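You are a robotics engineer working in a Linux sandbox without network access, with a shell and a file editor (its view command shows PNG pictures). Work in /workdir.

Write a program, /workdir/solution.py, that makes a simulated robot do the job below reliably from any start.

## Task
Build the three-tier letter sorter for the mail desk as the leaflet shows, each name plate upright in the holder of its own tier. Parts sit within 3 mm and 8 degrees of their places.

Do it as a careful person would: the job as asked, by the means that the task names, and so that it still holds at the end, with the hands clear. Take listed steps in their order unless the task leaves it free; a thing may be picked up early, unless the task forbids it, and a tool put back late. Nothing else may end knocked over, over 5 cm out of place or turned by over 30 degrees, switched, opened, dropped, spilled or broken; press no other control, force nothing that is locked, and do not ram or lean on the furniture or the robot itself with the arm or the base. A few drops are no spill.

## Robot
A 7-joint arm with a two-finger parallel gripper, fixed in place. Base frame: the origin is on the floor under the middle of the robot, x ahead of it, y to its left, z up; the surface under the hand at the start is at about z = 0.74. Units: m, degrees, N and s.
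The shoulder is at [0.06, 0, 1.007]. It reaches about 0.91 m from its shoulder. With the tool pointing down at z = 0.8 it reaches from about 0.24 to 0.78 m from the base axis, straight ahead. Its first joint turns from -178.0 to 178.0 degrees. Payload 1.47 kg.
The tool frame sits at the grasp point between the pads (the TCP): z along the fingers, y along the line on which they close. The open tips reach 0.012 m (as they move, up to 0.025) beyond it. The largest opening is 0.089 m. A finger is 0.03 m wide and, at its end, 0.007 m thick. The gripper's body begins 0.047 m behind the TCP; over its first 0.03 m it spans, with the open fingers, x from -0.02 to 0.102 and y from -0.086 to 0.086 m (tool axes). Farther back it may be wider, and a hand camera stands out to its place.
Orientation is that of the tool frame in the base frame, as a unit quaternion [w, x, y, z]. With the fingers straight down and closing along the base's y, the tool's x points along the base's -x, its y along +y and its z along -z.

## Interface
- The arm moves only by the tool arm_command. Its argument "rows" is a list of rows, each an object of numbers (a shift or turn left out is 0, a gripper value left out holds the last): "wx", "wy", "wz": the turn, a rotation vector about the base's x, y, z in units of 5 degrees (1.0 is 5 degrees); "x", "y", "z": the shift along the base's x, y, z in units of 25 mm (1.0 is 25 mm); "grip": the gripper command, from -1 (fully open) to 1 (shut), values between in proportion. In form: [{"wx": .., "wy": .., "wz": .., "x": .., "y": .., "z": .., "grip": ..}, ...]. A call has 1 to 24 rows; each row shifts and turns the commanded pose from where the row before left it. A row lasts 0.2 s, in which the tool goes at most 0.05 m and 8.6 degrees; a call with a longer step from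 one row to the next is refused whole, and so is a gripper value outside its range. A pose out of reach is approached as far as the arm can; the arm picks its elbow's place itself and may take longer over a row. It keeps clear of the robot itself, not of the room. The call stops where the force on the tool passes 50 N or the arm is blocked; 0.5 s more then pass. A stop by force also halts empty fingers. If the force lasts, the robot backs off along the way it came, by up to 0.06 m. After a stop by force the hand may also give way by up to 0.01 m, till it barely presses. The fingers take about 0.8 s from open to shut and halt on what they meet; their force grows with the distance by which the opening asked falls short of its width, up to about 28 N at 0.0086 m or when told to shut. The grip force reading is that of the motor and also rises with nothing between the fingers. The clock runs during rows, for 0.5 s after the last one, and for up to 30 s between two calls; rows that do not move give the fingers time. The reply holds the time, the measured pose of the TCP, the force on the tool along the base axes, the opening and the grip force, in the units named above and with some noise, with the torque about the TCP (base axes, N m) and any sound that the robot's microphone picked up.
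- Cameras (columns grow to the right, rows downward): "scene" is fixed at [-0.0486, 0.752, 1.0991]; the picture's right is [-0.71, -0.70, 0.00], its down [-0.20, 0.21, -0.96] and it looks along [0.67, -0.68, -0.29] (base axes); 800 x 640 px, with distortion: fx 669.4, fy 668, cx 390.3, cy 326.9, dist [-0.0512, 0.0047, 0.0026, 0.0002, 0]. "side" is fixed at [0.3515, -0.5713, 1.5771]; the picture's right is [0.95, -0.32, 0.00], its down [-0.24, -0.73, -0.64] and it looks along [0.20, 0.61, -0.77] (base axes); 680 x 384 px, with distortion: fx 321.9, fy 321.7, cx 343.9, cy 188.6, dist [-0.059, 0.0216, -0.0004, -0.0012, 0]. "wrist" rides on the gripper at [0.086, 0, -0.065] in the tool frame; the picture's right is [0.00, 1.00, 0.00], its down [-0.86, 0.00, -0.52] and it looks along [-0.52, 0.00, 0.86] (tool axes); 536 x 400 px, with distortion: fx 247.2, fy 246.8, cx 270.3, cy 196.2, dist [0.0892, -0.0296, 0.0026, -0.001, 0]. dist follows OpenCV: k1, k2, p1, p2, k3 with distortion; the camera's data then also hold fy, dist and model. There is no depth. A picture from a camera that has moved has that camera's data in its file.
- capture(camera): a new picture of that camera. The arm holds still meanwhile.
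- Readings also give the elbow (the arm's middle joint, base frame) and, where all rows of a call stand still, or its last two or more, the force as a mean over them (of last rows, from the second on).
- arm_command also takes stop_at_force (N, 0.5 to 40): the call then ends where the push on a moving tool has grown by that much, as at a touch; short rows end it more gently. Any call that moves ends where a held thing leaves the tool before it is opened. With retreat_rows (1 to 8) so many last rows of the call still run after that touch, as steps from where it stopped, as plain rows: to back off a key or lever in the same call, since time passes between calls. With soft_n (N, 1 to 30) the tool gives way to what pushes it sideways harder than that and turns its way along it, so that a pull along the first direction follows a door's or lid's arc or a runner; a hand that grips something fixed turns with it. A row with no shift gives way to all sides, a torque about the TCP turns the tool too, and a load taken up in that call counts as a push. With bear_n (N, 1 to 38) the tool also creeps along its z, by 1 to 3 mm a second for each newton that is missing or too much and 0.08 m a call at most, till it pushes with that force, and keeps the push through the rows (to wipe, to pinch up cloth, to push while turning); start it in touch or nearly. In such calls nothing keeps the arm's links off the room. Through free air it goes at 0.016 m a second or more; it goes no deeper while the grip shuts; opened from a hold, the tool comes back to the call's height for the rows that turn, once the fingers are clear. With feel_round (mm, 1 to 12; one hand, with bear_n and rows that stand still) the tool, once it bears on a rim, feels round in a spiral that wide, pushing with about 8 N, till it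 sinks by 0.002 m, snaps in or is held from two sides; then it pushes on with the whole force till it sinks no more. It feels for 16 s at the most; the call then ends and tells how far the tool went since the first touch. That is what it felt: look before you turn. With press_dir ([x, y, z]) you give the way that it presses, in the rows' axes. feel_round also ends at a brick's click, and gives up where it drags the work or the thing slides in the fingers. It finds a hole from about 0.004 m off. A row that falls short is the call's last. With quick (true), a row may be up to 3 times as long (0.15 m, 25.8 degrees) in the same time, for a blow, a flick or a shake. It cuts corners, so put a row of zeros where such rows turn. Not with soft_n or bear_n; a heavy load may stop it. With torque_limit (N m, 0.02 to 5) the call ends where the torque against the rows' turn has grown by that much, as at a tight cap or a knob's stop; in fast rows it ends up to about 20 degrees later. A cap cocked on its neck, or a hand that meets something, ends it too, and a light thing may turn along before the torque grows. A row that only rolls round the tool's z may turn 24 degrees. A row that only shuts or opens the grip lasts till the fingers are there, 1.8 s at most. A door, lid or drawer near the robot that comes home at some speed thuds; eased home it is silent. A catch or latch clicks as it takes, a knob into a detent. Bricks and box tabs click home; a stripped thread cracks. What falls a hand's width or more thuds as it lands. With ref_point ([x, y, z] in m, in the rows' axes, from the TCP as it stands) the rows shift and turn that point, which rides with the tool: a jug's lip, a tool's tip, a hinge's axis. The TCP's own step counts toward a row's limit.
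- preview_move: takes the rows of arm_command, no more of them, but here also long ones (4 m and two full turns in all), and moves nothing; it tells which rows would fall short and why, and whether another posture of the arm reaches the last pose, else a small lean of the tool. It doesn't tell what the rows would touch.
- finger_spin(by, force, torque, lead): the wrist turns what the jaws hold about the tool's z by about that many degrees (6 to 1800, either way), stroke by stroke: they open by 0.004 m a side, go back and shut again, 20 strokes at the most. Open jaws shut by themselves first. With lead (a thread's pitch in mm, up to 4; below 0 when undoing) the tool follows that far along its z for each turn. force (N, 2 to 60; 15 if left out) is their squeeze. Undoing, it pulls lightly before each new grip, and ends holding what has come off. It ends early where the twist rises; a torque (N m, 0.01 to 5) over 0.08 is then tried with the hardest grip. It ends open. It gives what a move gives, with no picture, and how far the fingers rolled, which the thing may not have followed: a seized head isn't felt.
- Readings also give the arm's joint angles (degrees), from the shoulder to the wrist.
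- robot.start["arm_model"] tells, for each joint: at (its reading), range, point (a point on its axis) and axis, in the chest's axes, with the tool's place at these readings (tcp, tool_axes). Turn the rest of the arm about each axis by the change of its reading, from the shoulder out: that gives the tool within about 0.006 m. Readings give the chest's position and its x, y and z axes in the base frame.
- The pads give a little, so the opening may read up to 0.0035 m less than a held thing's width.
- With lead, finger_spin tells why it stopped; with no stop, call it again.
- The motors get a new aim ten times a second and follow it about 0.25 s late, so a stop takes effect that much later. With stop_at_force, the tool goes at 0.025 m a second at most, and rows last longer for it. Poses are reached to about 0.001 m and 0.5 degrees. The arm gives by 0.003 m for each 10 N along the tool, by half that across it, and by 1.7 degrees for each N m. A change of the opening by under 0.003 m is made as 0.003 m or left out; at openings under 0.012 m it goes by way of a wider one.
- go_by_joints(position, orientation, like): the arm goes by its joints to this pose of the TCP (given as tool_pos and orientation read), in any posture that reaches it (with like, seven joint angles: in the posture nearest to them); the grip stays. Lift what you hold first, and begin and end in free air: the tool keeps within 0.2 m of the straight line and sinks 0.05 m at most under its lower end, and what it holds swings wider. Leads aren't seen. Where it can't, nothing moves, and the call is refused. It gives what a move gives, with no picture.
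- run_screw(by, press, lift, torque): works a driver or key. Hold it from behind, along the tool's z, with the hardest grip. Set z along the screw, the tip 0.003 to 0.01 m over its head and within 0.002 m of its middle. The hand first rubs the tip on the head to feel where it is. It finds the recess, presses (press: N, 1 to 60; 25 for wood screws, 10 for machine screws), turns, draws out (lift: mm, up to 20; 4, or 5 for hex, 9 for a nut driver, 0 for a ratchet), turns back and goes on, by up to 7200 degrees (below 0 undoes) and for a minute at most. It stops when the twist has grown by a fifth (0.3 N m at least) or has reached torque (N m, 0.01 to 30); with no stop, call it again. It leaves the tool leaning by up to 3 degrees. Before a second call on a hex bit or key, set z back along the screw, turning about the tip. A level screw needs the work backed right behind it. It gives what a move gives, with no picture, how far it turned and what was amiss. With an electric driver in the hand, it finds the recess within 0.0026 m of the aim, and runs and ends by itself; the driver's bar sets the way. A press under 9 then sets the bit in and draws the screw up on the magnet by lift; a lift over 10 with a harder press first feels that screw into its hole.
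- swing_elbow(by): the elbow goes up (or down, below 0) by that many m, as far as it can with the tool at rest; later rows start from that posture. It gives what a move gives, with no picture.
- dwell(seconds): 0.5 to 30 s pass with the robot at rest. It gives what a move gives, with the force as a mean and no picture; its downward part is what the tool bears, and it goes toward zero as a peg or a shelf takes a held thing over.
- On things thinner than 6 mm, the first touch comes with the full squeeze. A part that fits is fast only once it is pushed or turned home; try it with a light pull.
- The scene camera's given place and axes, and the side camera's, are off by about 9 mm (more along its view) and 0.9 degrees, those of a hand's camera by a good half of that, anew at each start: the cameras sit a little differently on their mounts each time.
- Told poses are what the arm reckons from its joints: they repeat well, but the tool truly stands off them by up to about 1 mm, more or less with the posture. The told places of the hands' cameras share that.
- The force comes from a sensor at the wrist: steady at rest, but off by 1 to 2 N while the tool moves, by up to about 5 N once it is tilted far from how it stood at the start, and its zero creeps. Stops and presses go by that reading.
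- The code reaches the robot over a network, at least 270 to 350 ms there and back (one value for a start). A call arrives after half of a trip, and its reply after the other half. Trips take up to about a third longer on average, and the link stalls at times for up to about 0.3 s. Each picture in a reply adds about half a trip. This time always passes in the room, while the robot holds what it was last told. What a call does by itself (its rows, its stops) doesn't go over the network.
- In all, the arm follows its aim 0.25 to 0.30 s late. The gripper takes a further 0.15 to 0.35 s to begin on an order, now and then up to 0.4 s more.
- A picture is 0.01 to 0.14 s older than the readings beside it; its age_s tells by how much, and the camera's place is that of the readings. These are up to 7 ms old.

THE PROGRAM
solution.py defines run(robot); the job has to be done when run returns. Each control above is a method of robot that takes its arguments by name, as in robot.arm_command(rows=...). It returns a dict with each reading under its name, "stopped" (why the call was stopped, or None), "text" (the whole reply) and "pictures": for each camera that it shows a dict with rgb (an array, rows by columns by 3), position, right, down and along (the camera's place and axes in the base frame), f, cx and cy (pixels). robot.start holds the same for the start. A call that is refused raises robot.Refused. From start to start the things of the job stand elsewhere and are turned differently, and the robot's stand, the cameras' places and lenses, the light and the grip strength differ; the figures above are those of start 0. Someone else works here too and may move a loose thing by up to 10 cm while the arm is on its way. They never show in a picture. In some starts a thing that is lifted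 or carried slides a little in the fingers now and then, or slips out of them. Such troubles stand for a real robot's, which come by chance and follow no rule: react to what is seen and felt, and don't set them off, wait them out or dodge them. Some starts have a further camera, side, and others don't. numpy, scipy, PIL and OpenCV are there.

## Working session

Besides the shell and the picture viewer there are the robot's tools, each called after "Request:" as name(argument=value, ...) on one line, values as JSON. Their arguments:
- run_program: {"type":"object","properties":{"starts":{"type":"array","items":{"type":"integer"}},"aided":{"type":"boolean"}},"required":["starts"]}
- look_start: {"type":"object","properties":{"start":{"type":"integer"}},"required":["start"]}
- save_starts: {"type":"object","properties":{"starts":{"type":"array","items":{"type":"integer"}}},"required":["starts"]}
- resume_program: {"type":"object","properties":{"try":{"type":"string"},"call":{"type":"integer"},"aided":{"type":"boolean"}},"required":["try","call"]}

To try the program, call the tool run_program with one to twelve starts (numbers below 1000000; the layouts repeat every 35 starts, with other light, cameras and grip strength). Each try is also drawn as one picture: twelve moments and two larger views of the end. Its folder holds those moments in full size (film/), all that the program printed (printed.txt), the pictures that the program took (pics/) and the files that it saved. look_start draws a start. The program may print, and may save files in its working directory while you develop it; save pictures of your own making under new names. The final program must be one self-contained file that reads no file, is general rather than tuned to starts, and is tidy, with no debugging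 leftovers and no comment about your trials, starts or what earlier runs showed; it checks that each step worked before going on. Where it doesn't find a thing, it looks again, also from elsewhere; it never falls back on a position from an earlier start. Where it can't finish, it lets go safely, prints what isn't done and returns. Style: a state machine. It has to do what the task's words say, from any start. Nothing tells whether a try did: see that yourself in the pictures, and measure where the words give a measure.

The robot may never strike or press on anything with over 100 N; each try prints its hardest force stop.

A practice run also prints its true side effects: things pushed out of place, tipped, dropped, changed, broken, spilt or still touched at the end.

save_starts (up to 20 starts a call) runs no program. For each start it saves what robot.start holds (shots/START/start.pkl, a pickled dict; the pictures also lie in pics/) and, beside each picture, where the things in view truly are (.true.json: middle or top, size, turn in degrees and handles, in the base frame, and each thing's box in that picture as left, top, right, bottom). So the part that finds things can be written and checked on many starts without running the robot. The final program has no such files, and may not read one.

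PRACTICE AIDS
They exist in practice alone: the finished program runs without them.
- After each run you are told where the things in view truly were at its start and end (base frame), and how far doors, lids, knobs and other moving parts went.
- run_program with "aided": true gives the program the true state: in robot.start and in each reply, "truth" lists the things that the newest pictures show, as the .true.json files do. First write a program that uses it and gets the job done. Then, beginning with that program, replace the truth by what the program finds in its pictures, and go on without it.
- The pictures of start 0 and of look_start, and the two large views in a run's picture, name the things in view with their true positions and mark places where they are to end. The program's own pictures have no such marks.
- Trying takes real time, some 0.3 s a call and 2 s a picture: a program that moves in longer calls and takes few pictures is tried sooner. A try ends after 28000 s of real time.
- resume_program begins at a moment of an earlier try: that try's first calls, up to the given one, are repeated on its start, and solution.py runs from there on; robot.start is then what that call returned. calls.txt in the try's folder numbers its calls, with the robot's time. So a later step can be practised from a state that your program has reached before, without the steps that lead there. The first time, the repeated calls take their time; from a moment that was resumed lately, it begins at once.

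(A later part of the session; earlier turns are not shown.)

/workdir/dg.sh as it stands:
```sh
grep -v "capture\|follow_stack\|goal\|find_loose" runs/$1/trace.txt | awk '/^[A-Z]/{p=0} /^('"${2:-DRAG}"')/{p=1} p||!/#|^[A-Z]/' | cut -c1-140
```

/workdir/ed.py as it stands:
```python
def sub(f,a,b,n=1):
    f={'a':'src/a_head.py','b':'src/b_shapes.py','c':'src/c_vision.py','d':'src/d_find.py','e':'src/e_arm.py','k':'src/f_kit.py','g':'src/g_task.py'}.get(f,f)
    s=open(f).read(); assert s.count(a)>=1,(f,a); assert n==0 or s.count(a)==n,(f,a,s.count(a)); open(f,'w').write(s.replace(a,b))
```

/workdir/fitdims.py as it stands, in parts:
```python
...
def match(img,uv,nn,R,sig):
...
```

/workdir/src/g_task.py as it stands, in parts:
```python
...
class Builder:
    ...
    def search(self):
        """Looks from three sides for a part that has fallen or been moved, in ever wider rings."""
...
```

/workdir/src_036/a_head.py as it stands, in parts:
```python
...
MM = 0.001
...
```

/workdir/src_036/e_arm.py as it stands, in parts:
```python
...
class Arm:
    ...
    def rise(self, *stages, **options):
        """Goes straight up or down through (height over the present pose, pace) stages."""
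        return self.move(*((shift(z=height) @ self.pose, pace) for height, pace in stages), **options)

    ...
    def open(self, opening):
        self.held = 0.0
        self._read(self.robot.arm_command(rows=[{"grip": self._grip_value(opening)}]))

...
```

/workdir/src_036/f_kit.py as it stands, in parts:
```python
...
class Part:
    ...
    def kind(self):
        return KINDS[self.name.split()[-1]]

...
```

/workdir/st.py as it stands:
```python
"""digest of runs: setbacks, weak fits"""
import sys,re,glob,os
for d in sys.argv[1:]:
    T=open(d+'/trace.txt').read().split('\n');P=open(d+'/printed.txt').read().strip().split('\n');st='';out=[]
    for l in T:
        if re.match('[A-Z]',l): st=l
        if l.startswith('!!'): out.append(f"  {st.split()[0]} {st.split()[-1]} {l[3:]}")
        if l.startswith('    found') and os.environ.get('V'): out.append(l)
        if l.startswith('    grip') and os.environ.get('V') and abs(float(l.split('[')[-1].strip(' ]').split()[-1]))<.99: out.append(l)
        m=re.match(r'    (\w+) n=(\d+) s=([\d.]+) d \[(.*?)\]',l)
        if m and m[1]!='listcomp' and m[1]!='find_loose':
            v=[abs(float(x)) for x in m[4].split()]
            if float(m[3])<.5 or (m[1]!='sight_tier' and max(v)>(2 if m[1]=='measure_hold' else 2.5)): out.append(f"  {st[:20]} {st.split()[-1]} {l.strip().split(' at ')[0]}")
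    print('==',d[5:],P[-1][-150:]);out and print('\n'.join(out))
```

```bash
cd /workdir && sed -n 44,193p src/e_arm.py
```

```text
def way_between(start, goal):
    """Shift and rotation vector along the base's axes."""
    return np.r_[goal[:3, 3] - start[:3, 3], untwist(goal @ inv(start))[3:]]


def angle_of(way):
    return np.degrees(np.linalg.norm(way[3:]))


def moved(pose, way):
    result = twist(np.r_[0, 0, 0, way[3:]]) @ pose
    result[:3, 3] = pose[:3, 3] + way[:3]
    return result


class Dropped(Exception):
    """The held part has left the fingers."""


class Arm:
    """Moves the tool through poses and keeps its latest readings."""

    def __init__(self, robot):
        self.robot = robot
        self.reply = robot.start
        self.camera = HandCamera(robot.start)
        self.held = 0.0     # the width of what the fingers hold

    @property
    def pose(self):
        return tool_pose(self.reply)

    @property
    def height(self):
        return self.reply["tool_pos"][2]

    @property
    def opening(self):
        return self.reply["grip_width"]

    @property
    def flipped(self):
        """Whether the wrist has rolled over, so that it bends the wrong way."""
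        return self.reply["joint angles"][5] < 0

    @property
    def wound_up(self):
        """Whether the elbow has swung far aside or the wrist has rolled far round."""
        _, _, swing, _, roll, _, _ = self.reply["joint angles"]
        return abs(swing) > (60 if self.held else 35) or abs(roll) > 130 or self.flipped

    @property
    def force(self):
        return np.array(self.reply["ft_force"])

    def _read(self, reply):
        self.reply = reply
        if self.held and (self.opening < 0.4 * self.held or "left the tool" in (reply["stopped"] or "")):
            self.held = 0.0
            raise Dropped

    def look(self):
        return View(self.camera, self.robot.capture(camera="wrist")["pictures"]["wrist"], self.reply)

    def move(self, *legs, opening=None, touch=None, bearing_down=None):
        """Runs (pose, pace) legs in straight lines.  True unless something stopped the tool."""
        rows, aims = [], [self.pose]
        for goal, pace in legs:
            way = way_between(aims[-1], goal)
            length = max(np.linalg.norm(way[:3]) / pace, angle_of(way) / min(8.4, 300 * pace))
            count = max(1, int(np.ceil(length - 1e-6)))
            values = np.r_[way[:3] / 0.025, np.degrees(way[3:]) / 5] / count
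            for _ in range(count):
                rows.append(dict(zip(("x", "y", "z", "wx", "wy", "wz"), values.tolist())))
                aims.append(moved(aims[-1], way / count))
        if opening is not None:
            rows[0]["grip"] = self._grip_value(opening)
        options = {name: force for name, force in (("stop_at_force", touch), ("bear_n", bearing_down)) if force}
        for first in range(0, len(rows), 24):
            self._read(self.robot.arm_command(rows=rows[first:first + 24], **options))
            short = np.linalg.norm(aims[min(first + 24, len(rows))][:3, 3] - self.pose[:3, 3])
            if self.reply["stopped"] or short > 8 * MM:
                return False
        return True

    def rise(self, *stages, **options):
        """Goes straight up or down through (height over the present pose, pace) stages."""
        return self.move(*((shift(z=height) @ self.pose, pace) for height, pace in stages), **options)

    def align(self, goal, lever, tolerance):
        """Takes up what the joints fall short by, till points `lever` from the tool are in place.

        Short steps overshoot, since the joints stick and slip, so each is asked for only in part.
        """
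        for _ in range(3):
            way = way_between(self.pose, goal)
            off, turned = np.linalg.norm(way[:2]), lever * np.linalg.norm(way[3:])
            if max(off, turned) < tolerance:
                break
            way[:2] *= max(0.5, 1 - 0.4 * MM / max(off, 0.1 * MM))
            way[2] *= abs(way[2]) > MM
            way[3:] *= 0.7 * (turned > tolerance)
            self.move((moved(self.pose, way), SLOW), (moved(self.pose, way), SLOW))

    def wobble(self, drop, radius, touch):
        """Goes down in small circles, which lets a pin slide over a chamfer where it would stick."""
        count = max(12, int(drop / (0.3 * MM)))
        legs = []
        for row in range(1, count + 1):
            swing, angle = radius * min(1, row / 2, (count - row) / 2), row * np.pi / 3
            legs.append((shift(swing * np.cos(angle), swing * np.sin(angle), -drop * row / count) @ self.pose, SLOW))
        return self.move(*legs, touch=touch)

    def shut(self, width):
        """True if the fingers have met a thing of that width."""
        self._read(self.robot.arm_command(rows=[{"grip": 1.0}]))
        self.held = width if abs(self.opening - width) < 1.5 * MM + 0.05 * width else 0.0
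        return self.held > 0

    def open(self, opening):
        self.held = 0.0
        self._read(self.robot.arm_command(rows=[{"grip": self._grip_value(opening)}]))

    def wait(self, seconds):
        self._read(self.robot.dwell(seconds=seconds))

    @staticmethod
    def _grip_value(opening):
        return float(np.clip(1 - 2 * opening / FULL_OPENING, -1, 1))

    def _repose(self, goal, posture):
        x, y, z, w = Rotation.from_matrix(goal[:3, :3]).as_quat().tolist()
        with contextlib.suppress(self.robot.Refused):
            self._read(self.robot.go_by_joints(position=goal[:3, 3].tolist(), orientation=[w, x, y, z],
                                               like=[float(angle) for angle in posture]))

    def straighten(self, goal):
        """Goes to a pose in free air with the elbow over the arm, where reach and wrist range are largest."""
        self._repose(goal, (bearing(goal[:3, 3]), 10, 0, 105, 0, 70, -wrist_turn(goal)))

    def unflip(self):
        """Brings the hand nearly in line with the forearm, where the wrist can roll over without swinging it."""
        *upper_joints, roll, bend, spin = self.reply["joint angles"]
        wrist = turn(z=-spin) @ shift(-WRIST_OFFSET, 0, -HAND_LENGTH)
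        goal = self.pose @ wrist @ turn(y=bend + 8) @ inv(wrist)
        self._repose(goal, (*upper_joints, roll, -8, spin))
        self._repose(goal, (*upper_joints, wrap(roll + 180), 8, wrap(spin + 180)))
```

```bash
cd /workdir && python - <<'E'
from ed import sub
sub('g','arm.rise((bottom - 0.01 - arm.height, kind.pace), touch=spare_force)','arm.rise((bottom - 0.012 - arm.height, kind.pace), touch=spare_force)')
sub('g','if arm.height < bottom - 3 * MM:','if arm.height < bottom - 8 * MM:')
E
V=1 python st.py runs/038_start158 runs/038_start16[12] runs/038_start176 | cut -c1-150; bash dg.sh 038_start158 'DRAG|GRASP' | awk '/slipped/{p=1} p' | head -50
```

```text
== 038_start158 The letter sorter is built.
  LOST 58] the riser has slipped out of the fingers
    found ('[573.1 418.4 755.5]', '[ 1.  -0.3  0. ]', -13)
    grip riser ready False w 0.07200000000000001 cost 128 163 lean 0 part [573.1 418.4 755.5] [ 1.  -0.3  0. ]
  GRASP 67] the fingers did not get hold of the riser
    found ('[572.1 417.2 755.2]', '[ 1.  -0.3  0. ]', -16)
    grip riser ready False w 0.07200000000000001 cost 118 170 lean 0 part [572.1 417.2 755.2] [ 1.  -0.3  0. ]
  GRASP 78] the fingers did not get hold of the riser
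    found ('[572.8 417.4 755.5]', '[ 1.  -0.3  0. ]', -17)
  DRAG 88] the riser lay too close to something to be gripped
    found ('[571.8 416.3 755.2]', '[ 1.  -0.2  0. ]', -9)
    grip riser ready False w 0.07200000000000001 cost 128 158 lean 0 part [571.8 416.3 755.2] [ 1.  -0.2  0. ]
  SET_DOWN 107] the riser has to be taken afresh
    found ('[528.7  31.7 751.8]', '[ 0.9 -0.5  0. ]', -27)
    grip riser ready True w 0.015 cost 0 12 lean 52 part [528.7  31.7 751.9] [ 0.9 -0.5  0. ]
  LOST 126] the riser has slipped out of the fingers
    found ('[518.5  33.1 751.7]', '[ 0.9 -0.4  0. ]', -25)
    grip riser ready True w 0.015 cost 0 12 lean 52 part [518.5  33.1 751.9] [ 0.9 -0.4  0. ]
  LOST 142] the riser has slipped out of the fingers
    found ('[508.2  32.3 751.9]', '[ 0.9 -0.4  0. ]', -22)
    grip riser ready True w 0.015 cost 0 12 lean 52 part [508.2  32.3 751.7] [ 0.9 -0.4  0. ]
  LOST 163] the riser has slipped out of the fingers
    found ('[505.9  32.9 751.8]', '[ 0.9 -0.4  0. ]', -21)
    grip riser ready True w 0.015 cost 0 11 lean 52 part [505.9  32.9 751.7] [ 0.9 -0.4  0. ]
== 038_start161 The letter sorter is built.
  LOST 216] the green plate has slipped out of the fingers
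    found ('[402.2 -91.5 749.2]', '[-0.1  1.   0. ]', -144)
    grip green plate ready False w 0.03 cost 118 163 lean 0 part [402.2 -91.5 749.2] [-0.1  1.   0. ]
  SET_DOWN 231] the green plate has to be taken afresh
    found ('[556.3  56.7 905.3]', '[-0.9  0.5  0. ]', -135)
    grip green plate ready True w 0.06 cost 0 4 lean 52 part [556.3  56.7 905.9] [-0.9  0.5  0. ]
  PROBE 292] the hoop did not go in as expected
  PROBE 302] the hoop did not go in as expected
== 038_start162 The letter sorter is built.
  LOST 33] the red plate has slipped out of the fingers
    found ('[356.  466.1 763.2]', '[-0.  0.  1.]', 91)
  LOST 143] the yellow plate has slipped out of the fingers
    found ('[410.6 352.4 763.4]', '[-0. -0. -1.]', -86)
  SET_DOWN 156] the yellow plate has to be taken afresh
    found ('[554.9  53.7 825.9]', '[ 0.9 -0.5  0. ]', -20)
    grip yellow plate ready False w 0.03 cost 108 108 lean 0 part [554.9  53.7 825.7] [ 0.9 -0.5  0. ]
  LOST 176] the yellow plate has slipped out of the fingers
    found ('[554.7  54.  826.2]', '[-0. -1.  0.]', 56)
    grip yellow plate ready True w 0.06 cost 0 13 lean 52 part [554.7  54.  825.8] [-0. -1.  0.]
== 038_start176 The letter sorter is built.
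  LOST 64] the riser has slipped out of the fingers
    found ('[507.3 -13.6 751.4]', '[ 0.6 -0.8  0. ]', -54)
    grip riser ready True w 0.015 cost 0 10 lean 52 part [507.3 -13.6 751.6] [ 0.6 -0.8  0. ]
  INSPECT hoop onto th 271] refit n=152 s=0.44 d [ 0.1 -0.2 -0.1  0.1 -0.   0.4]
  INSPECT 271] the hoop is not where it was
    found ('[258.2 260.3 749.5]', '[-0. -0.  1.]', -90)
!! the riser has slipped out of the fingers
    found ('[573.1 418.4 755.5]', '[ 1.  -0.3  0. ]', -13)
GRASP riser onto the black tier [after call 67]
    grip riser ready False w 0.07200000000000001 cost 128 163 lean 0 part [573.1 418.4 755.5] [ 1.  -0.3  0. ]
  #68 arm_c 24 t 198.0 [569.9 408.8 774.9] F [0.0, -0.6, 1.1] w 84.4 j3 12.5 stopped in row 20: the force on the tool changed by as much as 
  #69 arm_c 1 t 199.1 [570.  408.8 774.9] F [-0.2, -0.6, 0.8] w 84.4 j3 12.5 
  #70 arm_c 4 t 200.7 [569.9 408.8 825.2] F [0.0, -0.5, 0.0] w 84.4 j3 13.3 
!! the fingers did not get hold of the riser
    found ('[572.1 417.2 755.2]', '[ 1.  -0.3  0. ]', -16)
GRASP riser onto the black tier [after call 78]
    grip riser ready False w 0.07200000000000001 cost 118 170 lean 0 part [572.1 417.2 755.2] [ 1.  -0.3  0. ]
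  #79 arm_c 24 t 235.7 [572.6 417.6 775.2] F [0.0, -0.5, 0.4] w 84.4 j3 12.3 stopped in row 20: the force on the tool changed by as much as 
  #80 arm_c 1 t 236.8 [572.8 417.7 775.2] F [0.1, -0.4, 0.3] w 84.4 j3 12.3 
  #81 arm_c 4 t 238.4 [572.5 416.9 825.8] F [0.3, -0.3, 0.0] w 84.4 j3 13.0 
!! the fingers did not get hold of the riser
    found ('[572.8 417.4 755.5]', '[ 1.  -0.3  0. ]', -17)
    stroke cost 251 vs grip 174 start [578.7 402.9 787.3] 73 way [ 22.2 -11.5  -0. ] part [572.8 417.4 755.5] [ 1.  -0.3  0. ]
DRAG riser onto the black tier [after call 88]
  #89 arm_c 15 t 271.8 [578.8 403.5 836.9] F [0.3, -0.3, 0.1] w 0.0 j3 13.0 
  #90 arm_c 24 t 277.5 [578.5 402.2 790.4] F [0.3, -0.3, 0.2] w 0.0 j3 12.5 
  #91 arm_c 18 t 280.3 [578.7 402.8 786.7] F [0.3, -0.7, 0.6] w 0.0 j3 12.4 stopped in row 10: the force on the tool changed by as much as w
  #92 arm_c 13 t 283.7 [601.3 390.8 779.5] F [0.2, -0.1, 0.5] w 0.0 j3 12.1 
  #93 arm_c 6 t 285.8 [601.  390.6 829.2] F [0.2, -0.3, 0.0] w 0.0 j3 12.7 
!! the riser lay too close to something to be gripped
    found ('[571.8 416.3 755.2]', '[ 1.  -0.2  0. ]', -9)
    stroke cost 169 vs grip 158 start [578.5 402.3 787. ] -104 way [-44.9   3.3   0. ] part [571.8 416.3 755.2] [ 1.  -0.2  0. ]
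GRASP riser onto the black tier [after call 102]
    grip riser ready False w 0.07200000000000001 cost 128 158 lean 0 part [571.8 416.3 755.2] [ 1.  -0.2  0. ]
  #103 arm_c 24 t 329.9 [569.  406.8 767.9] F [0.0, -0.6, 0.0] w 84.0 j3 -16.0 
  #104 arm_c 18 t 333.9 [569.4 406.4 762. ] F [0.2, -0.3, 1.1] w 84.0 j3 -15.8 stopped in row 16: the force on the tool changed by as much a
  #105 arm_c 5 t 335.7 [568.7 406.4 766.5] F [0.1, -0.3, 0.2] w 84.0 j3 -16.0 
  #106 arm_c 1 t 337.9 [568.8 406.5 766.6] F [0.0, -0.5, 0.3] w 72.0 j3 -16.0 
  #107 arm_c 4 t 339.6 [568.7 406.4 790.5] F [0.0, -0.4, -0.3] w 72.0 j3 -16.5 
!! the riser has to be taken afresh
    found ('[528.7  31.7 751.8]', '[ 0.9 -0.5  0. ]', -27)
GRASP riser onto the black tier [after call 121]
    grip riser ready True w 0.015 cost 0 12 lean 52 part [528.7  31.7 751.9] [ 0.9 -0.5  0. ]
  #122 arm_c 24 t 389.5 [513.8  38.9 774.6] F [0.0, -0.7, 0.4] w 27.5 j3 -16.6 
  #123 arm_c 18 t 392.5 [513.7  39.  771. ] F [-0.4, -0.6, 1.1] w 27.5 j3 -16.3 stopped in row 10: the force on the tool changed by as much 
  #124 arm_c 3 t 393.9 [514.1  39.5 770.8] F [0.2, -0.7, 0.3] w 27.5 j3 -16.2 
  #125 arm_c 1 t 395.4 [514.1  39.3 771.2] F [-0.4, -1.6, 1.5] w 14.7 j3 -16.2 
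  #126 arm_c 4 t 397.1 [514.3  39.8 795.7] F [0.0, -0.7, 0.1] w 0.0 j3 -16.9 stopped in row 4: the held thing left the tool; the commanded p
!! the riser has slipped out of the fingers
    found ('[518.5  33.1 751.7]', '[ 0.9 -0.4  0. ]', -25)
GRASP riser onto the black tier [after call 136]
    grip riser ready True w 0.015 cost 0 12 lean 52 part [518.5  33.1 751.9] [ 0.9 -0.4  0. ]
  #137 arm_c 24 t 439.4 [504.3  39.5 774.9] F [-0.1, -0.7, 0.5] w 27.3 j3 5.7 
  #138 arm_c 18 t 442.5 [503.7  39.6 771.1] F [-0.3, -0.8, 1.0] w 27.3 j3 5.8 stopped in row 11: the force on the tool changed by as much as
  #139 arm_c 3 t 443.9 [503.7  41.3 771.2] F [-0.1, -0.7, 0.4] w 27.3 j3 5.8 
  #140 arm_c 1 t 445.4 [503.7  41.3 771.3] F [0.1, -0.3, 0.7] w 14.7 j3 5.8 
```

```bash
cd /workdir && bash dg.sh 038_start158 'GRASP|AIM' | awk '/afresh/{p=1} p' | head -60 | cut -c1-150; bash dg.sh 038_start176 'GRASP|AIM' | awk '/slipped/{p=1} p' | head -14 | cut -c1-150; grep -n "def tip_reach" -B2 -A40 src/b_shapes.py
```

```text
!! the riser has to be taken afresh
    found ('[528.7  31.7 751.8]', '[ 0.9 -0.5  0. ]', -27)
GRASP riser onto the black tier [after call 121]
    grip riser ready True w 0.015 cost 0 12 lean 52 part [528.7  31.7 751.9] [ 0.9 -0.5  0. ]
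  #122 arm_c 24 t 389.5 [513.8  38.9 774.6] F [0.0, -0.7, 0.4] w 27.5 j3 -16.6 
  #123 arm_c 18 t 392.5 [513.7  39.  771. ] F [-0.4, -0.6, 1.1] w 27.5 j3 -16.3 stopped in row 10: the force on the tool changed by as much 
  #124 arm_c 3 t 393.9 [514.1  39.5 770.8] F [0.2, -0.7, 0.3] w 27.5 j3 -16.2 
  #125 arm_c 1 t 395.4 [514.1  39.3 771.2] F [-0.4, -1.6, 1.5] w 14.7 j3 -16.2 
  #126 arm_c 4 t 397.1 [514.3  39.8 795.7] F [0.0, -0.7, 0.1] w 0.0 j3 -16.9 stopped in row 4: the held thing left the tool; the commanded p
!! the riser has slipped out of the fingers
    found ('[518.5  33.1 751.7]', '[ 0.9 -0.4  0. ]', -25)
GRASP riser onto the black tier [after call 136]
    grip riser ready True w 0.015 cost 0 12 lean 52 part [518.5  33.1 751.9] [ 0.9 -0.4  0. ]
  #137 arm_c 24 t 439.4 [504.3  39.5 774.9] F [-0.1, -0.7, 0.5] w 27.3 j3 5.7 
  #138 arm_c 18 t 442.5 [503.7  39.6 771.1] F [-0.3, -0.8, 1.0] w 27.3 j3 5.8 stopped in row 11: the force on the tool changed by as much as
  #139 arm_c 3 t 443.9 [503.7  41.3 771.2] F [-0.1, -0.7, 0.4] w 27.3 j3 5.8 
  #140 arm_c 1 t 445.4 [503.7  41.3 771.3] F [0.1, -0.3, 0.7] w 14.7 j3 5.8 
  #141 arm_c 4 t 447.1 [504.   40.9 796.4] F [-0.1, -0.7, 0.1] w 8.4 j3 5.5 
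AIM riser onto the black tier [after call 141]
  #142 arm_c 24 t 447.9 [504.   41.1 799.5] F [0.3, -0.7, 0.3] w 0.0 j3 5.5 stopped in row 1: the held thing left the tool; the commanded po
!! the riser has slipped out of the fingers
    found ('[508.2  32.3 751.9]', '[ 0.9 -0.4  0. ]', -22)
GRASP riser onto the black tier [after call 158]
    grip riser ready True w 0.015 cost 0 12 lean 52 part [508.2  32.3 751.7] [ 0.9 -0.4  0. ]
  #159 arm_c 24 t 512.0 [493.1  37.5 774.3] F [0.0, -0.5, 0.2] w 26.5 j3 47.5 
  #160 arm_c 18 t 514.4 [492.9  37.8 770.9] F [-0.2, -0.7, 0.4] w 26.5 j3 47.2 stopped in row 8: the force on the tool changed by as much as
  #161 arm_c 2 t 515.7 [493.6  38.4 771.1] F [0.0, -0.4, 0.1] w 26.5 j3 47.2 
  #162 arm_c 1 t 517.1 [493.1  39.2 771.1] F [0.0, -0.5, 0.2] w 14.7 j3 47.3 
  #163 arm_c 4 t 518.7 [493.1  39.4 796. ] F [0.0, -0.6, -0.1] w 0.0 j3 48.9 stopped in row 4: the held thing left the tool; the commanded p
!! the riser has slipped out of the fingers
    found ('[505.9  32.9 751.8]', '[ 0.9 -0.4  0. ]', -21)
GRASP riser onto the black tier [after call 181]
    grip riser ready True w 0.015 cost 0 11 lean 52 part [505.9  32.9 751.7] [ 0.9 -0.4  0. ]
  #182 arm_c 24 t 588.3 [491.2  39.5 774.4] F [-0.2, -0.7, 0.5] w 27.5 j3 46.8 
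  #183 arm_c 18 t 590.6 [491.   39.  770.9] F [-0.2, -0.6, 0.4] w 27.5 j3 46.5 stopped in row 7: the force on the tool changed by as much as
  #184 arm_c 2 t 591.9 [489.7  39.3 771. ] F [-0.2, -0.5, 0.1] w 27.5 j3 46.6 
  #185 arm_c 1 t 593.5 [490.4  39.3 771.2] F [-0.9, -1.0, 1.0] w 14.7 j3 46.6 
  #186 arm_c 4 t 595.2 [490.6  39.6 796.2] F [-0.2, -0.6, -0.1] w 14.7 j3 48.1 
AIM riser onto the black tier [after call 186]
  #187 arm_c 24 t 600.9 [635.8 -99.8 854.2] F [-0.1, -0.3, 0.2] w 14.7 j3 32.8 
  #188 arm_c 1 t 602.0 [ 635.8 -100.   854.5] F [-0.3, -0.5, 0.2] w 14.7 j3 32.8 
    measure_hold n=72 s=0.65 d [-0.4  0.1 -0.1  0.3  0.1 -0. ] at [636.4 -79.8 837.9] -1.5
    refit n=310 s=0.73 d [-0.4 -0.4 -0.5 -0.1  0.1  0.1] at [553.6  16.  739.8] -1.4
    verify n=83 s=0.79 d [-0.2 -0.5  0.4 -0.   0.3 -0. ] at [636.2 -80.4 800.1] -1.4
    refit n=110 s=0.74 d [-0.7 -0.5 -0.5  0.1  0.  -0. ] at [564.7 437.7 785.8] -0.0
GRASP riser onto the black tier [after call 199]
    grip riser ready True w 0.015 cost 0 1 lean 0 part [564.7 437.7 785.8] [ 0. -0.  1.]
  #200 arm_c 9 t 630.0 [565.1 437.1 805.6] F [-0.2, -0.4, 0.4] w 34.9 j3 41.8 
  #201 arm_c 1 t 631.6 [565.  437.2 805.7] F [-0.3, -0.3, 0.5] w 14.7 j3 41.8 
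  #202 arm_c 4 t 633.3 [564.5 437.7 831.4] F [-0.2, -0.1, 0.0] w 14.7 j3 44.5 
AIM riser onto the black tier [after call 202]
  #203 arm_c 16 t 637.4 [490.8  89.9 857. ] F [-0.2, -0.4, -0.1] w 14.7 j3 67.7 
    measure_hold n=77 s=0.58 d [-0.4  0.2 -0.1 -0.1  0.5  0. ] at [490.7  89.6 837.2] -1.1
    refit n=191 s=0.74 d [ 0.4  0.2  0.7 -0.  -0.  -0.2] at [554.   16.2 740.4] -1.5
    verify n=82 s=0.73 d [-0.3  0.4 -0.1  0.3 -0.3  0. ] at [471.1 112.8 800.3] -1.5
    refit n=110 s=0.73 d [-0.8 -0.6 -0.4 -0.  -0.   0. ] at [619.6 437.4 785.7] 0.0
GRASP riser onto the black tier [after call 216]
    grip riser ready True w 0.015 cost 2 3 lean 10 part [619.6 437.4 785.7] [-0.  0.  1.]
  #217 arm_c 9 t 669.9 [617.  436.1 805.8] F [-0.3, -0.2, 0.1] w 34.9 j3 12.7 
  #218 arm_c 1 t 671.5 [616.9 436.1 805.7] F [-0.2, -0.2, 0.0] w 14.7 j3 12.7 
!! the riser has slipped out of the fingers
    found ('[507.3 -13.6 751.4]', '[ 0.6 -0.8  0. ]', -54)
GRASP riser onto the black tier [after call 74]
    grip riser ready True w 0.015 cost 0 10 lean 52 part [507.3 -13.6 751.6] [ 0.6 -0.8  0. ]
  #75 arm_c 24 t 216.2 [497.4   0.4 773.7] F [0.6, 0.4, 0.3] w 26.4 j3 47.9 
  #76 arm_c 18 t 218.8 [497.2   0.3 771.2] F [0.6, -0.1, 0.8] w 26.4 j3 47.6 stopped in row 9: the force on the tool changed by as much as w
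  #77 arm_c 2 t 220.1 [498.2  -0.8 771.5] F [0.6, 0.1, 0.6] w 26.4 j3 47.5 
  #78 arm_c 1 t 221.7 [498.5  -0.1 771.6] F [0.9, 0.4, 0.5] w 15.2 j3 47.5 
  #79 arm_c 4 t 223.4 [497.8  -0.2 796.7] F [0.4, 0.3, -0.1] w 14.8 j3 49.9 
AIM riser onto the black tier [after call 79]
  #80 arm_c 19 t 228.2 [520.3 -91.3 853.8] F [0.3, 0.3, 0.0] w 14.8 j3 31.9 
    measure_hold n=90 s=0.72 d [ 0.5  0.   0.4  0.2 -0.8 -0. ] at [510.4 -73.7 837.3] 29.7
    refit n=487 s=0.67 d [-0.1 -0.   0.1  0.2  0.1 -0. ] at [425.6  19.8 740.2] -0.2
    verify n=83 s=0.75 d [-0.3  0.1  0.2 -0.3 -0.8 -0. ] at [510.1 -74.6 799.8] -0.2
239-
240-
241:def tip_reach(opening):
242-    """How far the fingertips stand out beyond the TCP; the fingers swing on 55 mm links."""
243-    return np.sqrt((55 * MM) ** 2 - (opening / 2 - 9 * MM) ** 2) - 30 * MM
244-
245-
246-@functools.lru_cache(maxsize=None)
247-def hand_shape(opening, with_body=True):
248-    """The gripper in the tool frame."""
249-    shape = Shape(step=8, grain=12 if with_body else 4)
250-    tip, inner = tip_reach(opening) / MM, opening / 2 / MM
251-    for side in (1, -1):
252-        shape.block((-16, side * (inner - 0.5), tip + 0.8), (16, side * (inner + 8), tip - 22))
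253-        shape.block((-16, side * (inner - 0.5), tip - 18), (16, side * (inner + 15), tip - 42))
254-        shape.block((-19, side * (inner + 3), tip - 38), (19, side * (inner + 27), tip - 55))
255-        shape.block((-19, side * (inner + 3), tip - 50), (19, side * (inner + 42), tip - 75))
256-    if with_body:
257-        shape.block((-24, -55, -47), (24, 55, -75))
258-        shape.block((-36, -55, -75), (36, 55, -110))
259-        shape.block((-45, -50, -110), (45, 50, -200))
260-        shape.block((24, -25, -47), (102, 25, -90))
261-        shape.block((-36, -18, -73), (-58, 18, -110))
262-    return shape
263-
264-
265-def fingertips(opening):
266-    """Points all over the ends of the fingers, in the tool frame."""
267-    inner = opening / 2
268-    return grid(span(15 * MM, 3 * MM), np.outer((1, -1), inner + np.array([0, 3.5, 7]) * MM).ravel(),
269-                (tip_reach(opening),))[:, :3]
270-
271-
272-TRAY, RISER, HOOP, PLATE = tray_shape(), riser_shape(), hoop_shape(), plate_shape()
273-STORED_RISER, STORED_HOOP = riser_shape(sleeved=True), hoop_shape(sleeved=True)
274-STORED_LEG = add_leg(Shape(step=5), 0, sleeved=True)
275-STANDING_PLATE = plate_shape(exposed_from=-4)
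276-
277-
```

```bash
cd /workdir && cat > t32.py <<'E'
import glob,re,collections
rows=[]
for f in sorted(glob.glob('runs/0[23]*/trace.txt')):
    T=open(f).read().split('\n');d=f.split('/')[1]
    staged=any('STAGED' in l.upper() or 'stage' in l for l in T)
    for i,l in enumerate(T):
        m=re.match(r'\s+grip (.*) ready (\w+) w ([\d.]+) cost (\d+) (\d+) lean (\d+)',l)
        if not m: continue
        j=next((j for j in range(i+1,len(T)) if T[j].startswith(('INSERT','SEARCH','LOST'))),len(T)-1)
        seg=T[i:j+1]
        left=[k for k,s in enumerate(seg) if 'left the tool' in s]
        shut=next((k for k,s in enumerate(seg) if re.search(r'arm_c 1 t',s)),0)
        out='nohold' if any('did not get hold' in s for s in seg) else 'lost' if T[j].startswith('LOST') else 'ok'
        typ=m[1].split()[-1]+('-right' if m[2]=='True' and int(m[6])>45 else '-pinch' if m[2]=='False' else '')
        rows.append((d,typ,out,left[0]-shut if left else None))
C=collections.Counter((t,o) for d,t,o,_ in rows)
for k in sorted(C): print(k,C[k])
print([(d[:3]+d[9:],t,n) for d,t,o,n in rows if o=='lost' and t.endswith('right')])
by=collections.defaultdict(lambda:[0,0])
for d,t,o,n in rows:
    if d[:3] in('036','037','038','026'): by[d][0]+=o=='lost';by[d][1]+=1
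print({d[:3]+d[9:]:tuple(v) for d,v in by.items() if v[0]})
E
python t32.py; grep -n "_RATES" -A25 devlog.py | head -60
```

```text
('hoop', 'lost') 8
('hoop', 'ok') 114
('hoop-pinch', 'nohold') 27
('hoop-pinch', 'ok') 5
('plate', 'lost') 23
('plate', 'nohold') 3
('plate', 'ok') 187
('plate-pinch', 'lost') 3
('plate-pinch', 'nohold') 14
('plate-pinch', 'ok') 14
('plate-right', 'nohold') 2
('plate-right', 'ok') 12
('riser', 'lost') 34
('riser', 'nohold') 5
('riser', 'ok') 513
('riser-pinch', 'nohold') 40
('riser-pinch', 'ok') 20
('riser-right', 'lost') 5
('riser-right', 'nohold') 4
('riser-right', 'ok') 30
('tier', 'lost') 8
('tier', 'ok') 126
[('026123', 'riser-right', 24), ('027123', 'riser-right', 15), ('038158', 'riser-right', 1), ('038158', 'riser-right', 3), ('038158', 'riser-right', 1)]
{'026123': (2, 18), '026133': (2, 18), '026134': (2, 18), '036151': (2, 12), '036157': (1, 16), '037172': (3, 18), '037183': (1, 16), '038158': (4, 22), '038161': (1, 17), '038162': (3, 19), '038176': (1, 16)}
49:_RATES = {}
50-_FITS, _ROBOT, _B = [], [None], [None]
51-def _wrap_state(name):
52-    f = getattr(Builder, name)
53-    def g(self):
54-        _B[0] = self; _note(name.upper(), self.step, f'[after call {len(_ROBOT[0].log) - 1}]')
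55:        if name == 'aim' and _RATES and id(self.step) not in _DROPS:
56-            _DROPS[id(self.step)] = 1; a, b = _RNG[0].random(2)
57:            if a < _RATES.get(self.step.name.split()[-1], 0): _ARMED[0] = b
58-        if name == 'grasp': _note('    grip', self.part.name, 'ready', self.grip.ready, 'w', self.grip.width, 'cost', round(self.grip.cost), round(self.grip_cost(self.room(self.part), self.part.pose, self.grip)), 'lean', round(lean_of(self.part.pose @ self.grip.hold)), 'part', _f(self.part.pose[:3, 3], 1e3), _f(self.part.pose[:3, 2]))
59-        if name == 'insert': _note('    goal', self.part.name.replace(' ', '_'), *self.nearest_seating().ravel().round(5))
60-        return f(self)
61-    setattr(Builder, name, g)
62-for _s in State:
63-    if _s is not State.DONE: _wrap_state(_s.name.lower())
64-_run = run
65-def run(robot):
66-    _ROBOT[0] = r = _Logged(robot, _pk.load(open(_REPLAY[0] + '/log.pkl', 'rb')), _REPLAY[1]) if _REPLAY else _Logged(robot)
67-    _RNG[0] = np.random.default_rng(int(r.start['pictures']['wrist']['rgb'].astype(int).sum()))
68-    try:
69-        _run(r)
70-    finally:
71-        _pk.dump(_SNAPS, open('snaps.pkl', 'wb')); _pk.dump(r.log, open('log.pkl', 'wb')); open('trace.txt', 'w').write('\n'.join(_TRACE) + '\n')
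72-_best_stroke = getattr(Builder, 'best_stroke', None)
73-def _bs(self, room, part):
74-    r = _best_stroke(self, room, part); _note('    stroke cost', round(r[0]), 'vs grip', round(min(self.best_grip(room, part)[0], 9999)), 'start', _f(r[1][0][:3, 3], 1e3), round(yaw_of(r[1][0])), 'way', _f(r[1][1][:3, 3], 1e3), 'part', _f(part.pose[:3, 3], 1e3), _f(part.pose[:3, 2])); return r
75-Builder.best_stroke = _bs
76-import gzip as _gz
77-_SNAPS = []
78-def _snapshot(b, state):
79-    sh = lambda p: 'shape' if p.shape is p.kind.shape else 'stored' if p.shape is p.kind.stored else dict(p.shape.__dict__)
80-    ix = lambda p: b.parts.index(p) if p in b.parts else None
81-    _SNAPS.append(_gz.compress(_pk.dumps(dict(call=len(_ROBOT[0].log) - 1, state=state, reply={k: v for k, v in b.arm.reply.items() if k != 'pictures'}, held=b.arm.held, error=b.arm.camera.error, done=[s.done for s in b.steps], heights=b.fixtures.heights, failed=list(b.failed),
82-        parts=[(p.name, p.pose, sh(p), p.home, p.placed) for p in b.parts], part=ix(b.part), sought=ix(b.sought), grip=dict(b.grip.__dict__) if b.grip else None)), 1))
```

```bash
cd /workdir && grep -n "bottom - 0.012\|bottom - 8 \* MM\|SHOULDER) < 0.87" src/g_task.py && RATES="riser=0.2,plate=0.3,hoop=0.4,tier=0.3" ./mk.sh && tail -2 solution.py
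```

```text
40:    return 0.15 < gap_across(pose[:, 3], SHOULDER) < 0.87
448:                    arm.rise((bottom - 0.012 - arm.height, kind.pace), touch=spare_force)
449:                if arm.height < bottom - 8 * MM:
_REPLAY=None
_RATES=dict(riser=0.2,plate=0.3,hoop=0.4,tier=0.3)
```

Request:
run_program(starts=[141,146,147,148], aided=true)

```text
start 141: the program ran to its end; ended at 1235 s after 450 calls; force stops 0; side effects: none; picture: runs/039_start141/film.png
truly, at the start (base frame, m): black letter tier middle [0.42, 0.02, 0.76], turned -90.0 degrees; blue letter tier middle [0.461, 0.247, 0.768], turned -93.0 degrees; tier riser middle [0.355, 0.438, 0.786], turned -90.0 degrees; tier riser middle [0.41, 0.438, 0.786], turned -90.0 degrees; tier riser middle [0.465, 0.438, 0.786], turned -90.0 degrees; tier riser middle [0.52, 0.438, 0.786], turned -90.0 degrees; carrying hoop middle [0.258, 0.26, 0.781], turned 0.0 degrees; red name plate middle [0.258, 0.428, 0.763], turned -90.0 degrees; yellow name plate middle [0.303, 0.428, 0.763], turned -90.0 degrees; white letter tier middle [0.432, -0.224, 0.768], turned -89.0 degrees; tier riser middle [0.364, -0.4, 0.786], turned -89.0 degrees; tier riser middle [0.419, -0.398, 0.786], turned -89.0 degrees; tier riser middle [0.474, -0.397, 0.786], turned -89.0 degrees; tier riser middle [0.529, -0.396, 0.786], turned -89.0 degrees; carrying hoop middle [0.263, -0.224, 0.781], turned 1.0 degrees; green name plate middle [0.283, -0.391, 0.763], turned -89.0 degrees
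truly, at the end (base frame, m): black letter tier middle [0.422, 0.019, 0.76], turned -91.0 degrees; blue letter tier middle [0.423, 0.019, 0.84], turned -91.0 degrees; tier riser middle [0.514, 0.111, 0.8], turned -131.0 degrees; tier riser middle [0.511, -0.077, 0.8], turned -96.0 degrees; tier riser middle [0.344, 0.114, 0.8], turned -92.0 degrees; tier riser middle [0.341, -0.074, 0.8], turned -120.0 degrees; carrying hoop middle [0.428, -0.075, 0.955], turned -91.0 degrees; red name plate middle [0.303, 0.021, 0.759], turned -91.0 degrees; yellow name plate middle [0.303, 0.021, 0.839], turned -91.0 degrees; white letter tier middle [0.424, 0.019, 0.92], turned -91.0 degrees; tier riser middle [0.515, 0.112, 0.88], turned -59.0 degrees; tier riser middle [0.512, -0.076, 0.88], turned -59.0 degrees; tier riser middle [0.345, 0.114, 0.88], turned 156.0 degrees; tier riser middle [0.342, -0.074, 0.88], turned -59.0 degrees; carrying hoop middle [0.43, 0.113, 0.955], turned 89.0 degrees; green name plate middle [0.304, 0.02, 0.919], turned 89.0 degrees
Setback: the riser has slipped out of the fingers.
Setback: the riser lay too close to something to be gripped.
Setback: the riser lay too close to something to be gripped.
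Setback: the riser has to be taken afresh.
Setback: the riser has slipped out of the fingers.
Setback: the riser has slipped out of the fingers.
Setback: the riser has slipped out of the fingers.
Setback: the riser has to be taken afresh.
Setback: the riser has slipped out of the fingers.
Setback: the white tier has slipped out of the fingers.
The letter sorter is built.

start 146: the program ran to its end; ended at 887 s after 337 calls; force stops 0; side effects: none; picture: runs/039_start146/film.png
truly, at the start (base frame, m): black letter tier middle [0.47, 0.12, 0.76], turned -90.0 degrees; blue letter tier middle [0.484, 0.345, 0.768], turned 93.0 degrees; tier riser middle [0.405, 0.538, 0.786], turned -90.0 degrees; tier riser middle [0.46, 0.538, 0.786], turned -90.0 degrees; tier riser middle [0.515, 0.538, 0.786], turned -90.0 degrees; tier riser middle [0.57, 0.538, 0.786], turned -90.0 degrees; carrying hoop middle [0.308, 0.36, 0.781], turned 0.0 degrees; red name plate middle [0.308, 0.528, 0.763], turned -90.0 degrees; yellow name plate middle [0.353, 0.528, 0.763], turned -90.0 degrees; white letter tier middle [0.477, -0.125, 0.768], turned -89.0 degrees; tier riser middle [0.408, -0.3, 0.786], turned -89.0 degrees; tier riser middle [0.463, -0.299, 0.786], turned -89.0 degrees; tier riser middle [0.518, -0.298, 0.786], turned -89.0 degrees; tier riser middle [0.573, -0.297, 0.786], turned -89.0 degrees; carrying hoop middle [0.308, -0.124, 0.781], turned 1.0 degrees; green name plate middle [0.327, -0.292, 0.763], turned -89.0 degrees
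truly, at the end (base frame, m): black letter tier middle [0.47, 0.12, 0.76], turned -90.0 degrees; blue letter tier middle [0.471, 0.12, 0.84], turned -90.0 degrees; tier riser middle [0.561, 0.214, 0.8], turned -90.0 degrees; tier riser middle [0.561, 0.026, 0.8], turned -90.0 degrees; tier riser middle [0.391, 0.214, 0.8], turned -31.0 degrees; tier riser middle [0.391, 0.026, 0.8], turned -90.0 degrees; carrying hoop middle [0.477, 0.026, 0.955], turned -90.0 degrees; red name plate middle [0.35, 0.121, 0.759], turned -90.0 degrees; yellow name plate middle [0.352, 0.12, 0.839], turned -90.0 degrees; white letter tier middle [0.472, 0.12, 0.92], turned -90.0 degrees; tier riser middle [0.562, 0.214, 0.88], turned -29.0 degrees; tier riser middle [0.562, 0.026, 0.88], turned -59.0 degrees; tier riser middle [0.392, 0.214, 0.88], turned -29.0 degrees; tier riser middle [0.392, 0.026, 0.88], turned -59.0 degrees; carrying hoop middle [0.478, 0.215, 0.955], turned 90.0 degrees; green name plate middle [0.352, 0.121, 0.919], turned 90.0 degrees
Setback: the hoop has slipped out of the fingers.
Setback: the hoop has to be taken afresh.
Setback: the hoop has slipped out of the fingers.
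Setback: the hoop has to be taken afresh.
The letter sorter is built.

start 147: the program ran to its end; ended at 950 s after 350 calls; force stops 0; side effects: none; picture: runs/039_start147/film.png
truly, at the start (base frame, m): black letter tier middle [0.483, 0.075, 0.76], turned -88.0 degrees; blue letter tier middle [0.527, 0.314, 0.768], turned -90.0 degrees; tier riser middle [0.455, 0.488, 0.786], turned -90.0 degrees; tier riser middle [0.51, 0.488, 0.786], turned -90.0 degrees; tier riser middle [0.565, 0.488, 0.786], turned -90.0 degrees; tier riser middle [0.62, 0.488, 0.786], turned -90.0 degrees; carrying hoop middle [0.358, 0.31, 0.781], turned 0.0 degrees; red name plate middle [0.358, 0.478, 0.763], turned -90.0 degrees; yellow name plate middle [0.403, 0.478, 0.763], turned -90.0 degrees; white letter tier middle [0.529, -0.17, 0.768], turned -93.0 degrees; tier riser middle [0.448, -0.341, 0.786], turned -93.0 degrees; tier riser middle [0.503, -0.343, 0.786], turned -93.0 degrees; tier riser middle [0.558, -0.346, 0.786], turned -93.0 degrees; tier riser middle [0.613, -0.349, 0.786], turned -93.0 degrees; carrying hoop middle [0.36, -0.158, 0.781], turned -3.0 degrees; green name plate middle [0.369, -0.327, 0.763], turned -93.0 degrees
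truly, at the end (base frame, m): black letter tier middle [0.485, 0.074, 0.76], turned -88.0 degrees; blue letter tier middle [0.486, 0.074, 0.84], turned -88.0 degrees; tier riser middle [0.572, 0.171, 0.8], turned -88.0 degrees; tier riser middle [0.579, -0.017, 0.8], turned -119.0 degrees; tier riser middle [0.403, 0.165, 0.8], turned -148.0 degrees; tier riser middle [0.409, -0.023, 0.8], turned -179.0 degrees; carrying hoop middle [0.495, -0.019, 0.955], turned -88.0 degrees; red name plate middle [0.365, 0.07, 0.759], turned -88.0 degrees; yellow name plate middle [0.366, 0.07, 0.839], turned -88.0 degrees; white letter tier middle [0.487, 0.074, 0.92], turned -88.0 degrees; tier riser middle [0.573, 0.171, 0.88], turned -31.0 degrees; tier riser middle [0.579, -0.017, 0.88], turned -61.0 degrees; tier riser middle [0.403, 0.166, 0.88], turned -31.0 degrees; tier riser middle [0.409, -0.022, 0.88], turned -61.0 degrees; carrying hoop middle [0.49, 0.169, 0.955], turned 92.0 degrees; green name plate middle [0.367, 0.071, 0.919], turned -89.0 degrees
Setback: the red plate has slipped out of the fingers.
Setback: the red plate has to be taken afresh.
Setback: the white tier has slipped out of the fingers.
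Setback: the green plate has slipped out of the fingers.
Setback: the green plate has to be taken afresh.
The letter sorter is built.

start 148: the program ran to its end; ended at 1462 s after 483 calls; force stops 0; side effects: none; picture: runs/039_start148/film.png
truly, at the start (base frame, m): black letter tier middle [0.472, 0.009, 0.76], turned -83.0 degrees; blue letter tier middle [0.527, 0.264, 0.768], turned -90.0 degrees; tier riser middle [0.455, 0.438, 0.786], turned -90.0 degrees; tier riser middle [0.51, 0.438, 0.786], turned -90.0 degrees; tier riser middle [0.565, 0.438, 0.786], turned -90.0 degrees; tier riser middle [0.62, 0.438, 0.786], turned -90.0 degrees; carrying hoop middle [0.358, 0.26, 0.781], turned 0.0 degrees; red name plate middle [0.358, 0.428, 0.763], turned -90.0 degrees; yellow name plate middle [0.403, 0.428, 0.763], turned -90.0 degrees; white letter tier middle [0.532, -0.236, 0.768], turned -89.0 degrees; tier riser middle [0.462, -0.411, 0.786], turned -89.0 degrees; tier riser middle [0.517, -0.41, 0.786], turned -89.0 degrees; tier riser middle [0.572, -0.409, 0.786], turned -89.0 degrees; tier riser middle [0.627, -0.408, 0.786], turned -89.0 degrees; carrying hoop middle [0.363, -0.234, 0.781], turned 1.0 degrees; green name plate middle [0.382, -0.402, 0.763], turned -89.0 degrees
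truly, at the end (base frame, m): black letter tier middle [0.472, 0.009, 0.76], turned -83.0 degrees; blue letter tier middle [0.473, 0.009, 0.84], turned -83.0 degrees; tier riser middle [0.55, 0.113, 0.8], turned -114.0 degrees; tier riser middle [0.573, -0.074, 0.8], turned -143.0 degrees; tier riser middle [0.382, 0.092, 0.8], turned -115.0 degrees; tier riser middle [0.405, -0.094, 0.8], turned -83.0 degrees; carrying hoop middle [0.49, -0.084, 0.955], turned 97.0 degrees; red name plate middle [0.353, -0.006, 0.759], turned -83.0 degrees; yellow name plate middle [0.354, -0.007, 0.839], turned 97.0 degrees; white letter tier middle [0.473, 0.009, 0.92], turned -83.0 degrees; tier riser middle [0.551, 0.113, 0.88], turned -52.0 degrees; tier riser middle [0.574, -0.074, 0.88], turned -81.0 degrees; tier riser middle [0.382, 0.092, 0.88], turned -52.0 degrees; tier riser middle [0.406, -0.095, 0.88], turned -36.0 degrees; carrying hoop middle [0.467, 0.102, 0.955], turned 97.0 degrees; green name plate middle [0.354, -0.007, 0.919], turned -83.0 degrees
Setback: the red plate has slipped out of the fingers.
Setback: the red plate has to be taken afresh.
Setback: the riser has slipped out of the fingers.
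Setback: the riser has to be taken afresh.
Setback: the hoop has slipped out of the fingers.
Setback: the hoop has slipped out of the fingers.
Setback: the fingers did not get hold of the hoop.
Setback: the fingers did not get hold of the hoop.
Setback: the fingers did not get hold of the hoop.
Setback: the fingers did not get hold of the hoop.
Setback: the hoop lay too close to something to be gripped.
Setback: the fingers did not get hold of the hoop.
Setback: the hoop lay too close to something to be gripped.
Setback: the hoop lay too close to something to be gripped.
Setback: the hoop has to be taken afresh.
The letter sorter is built.
```

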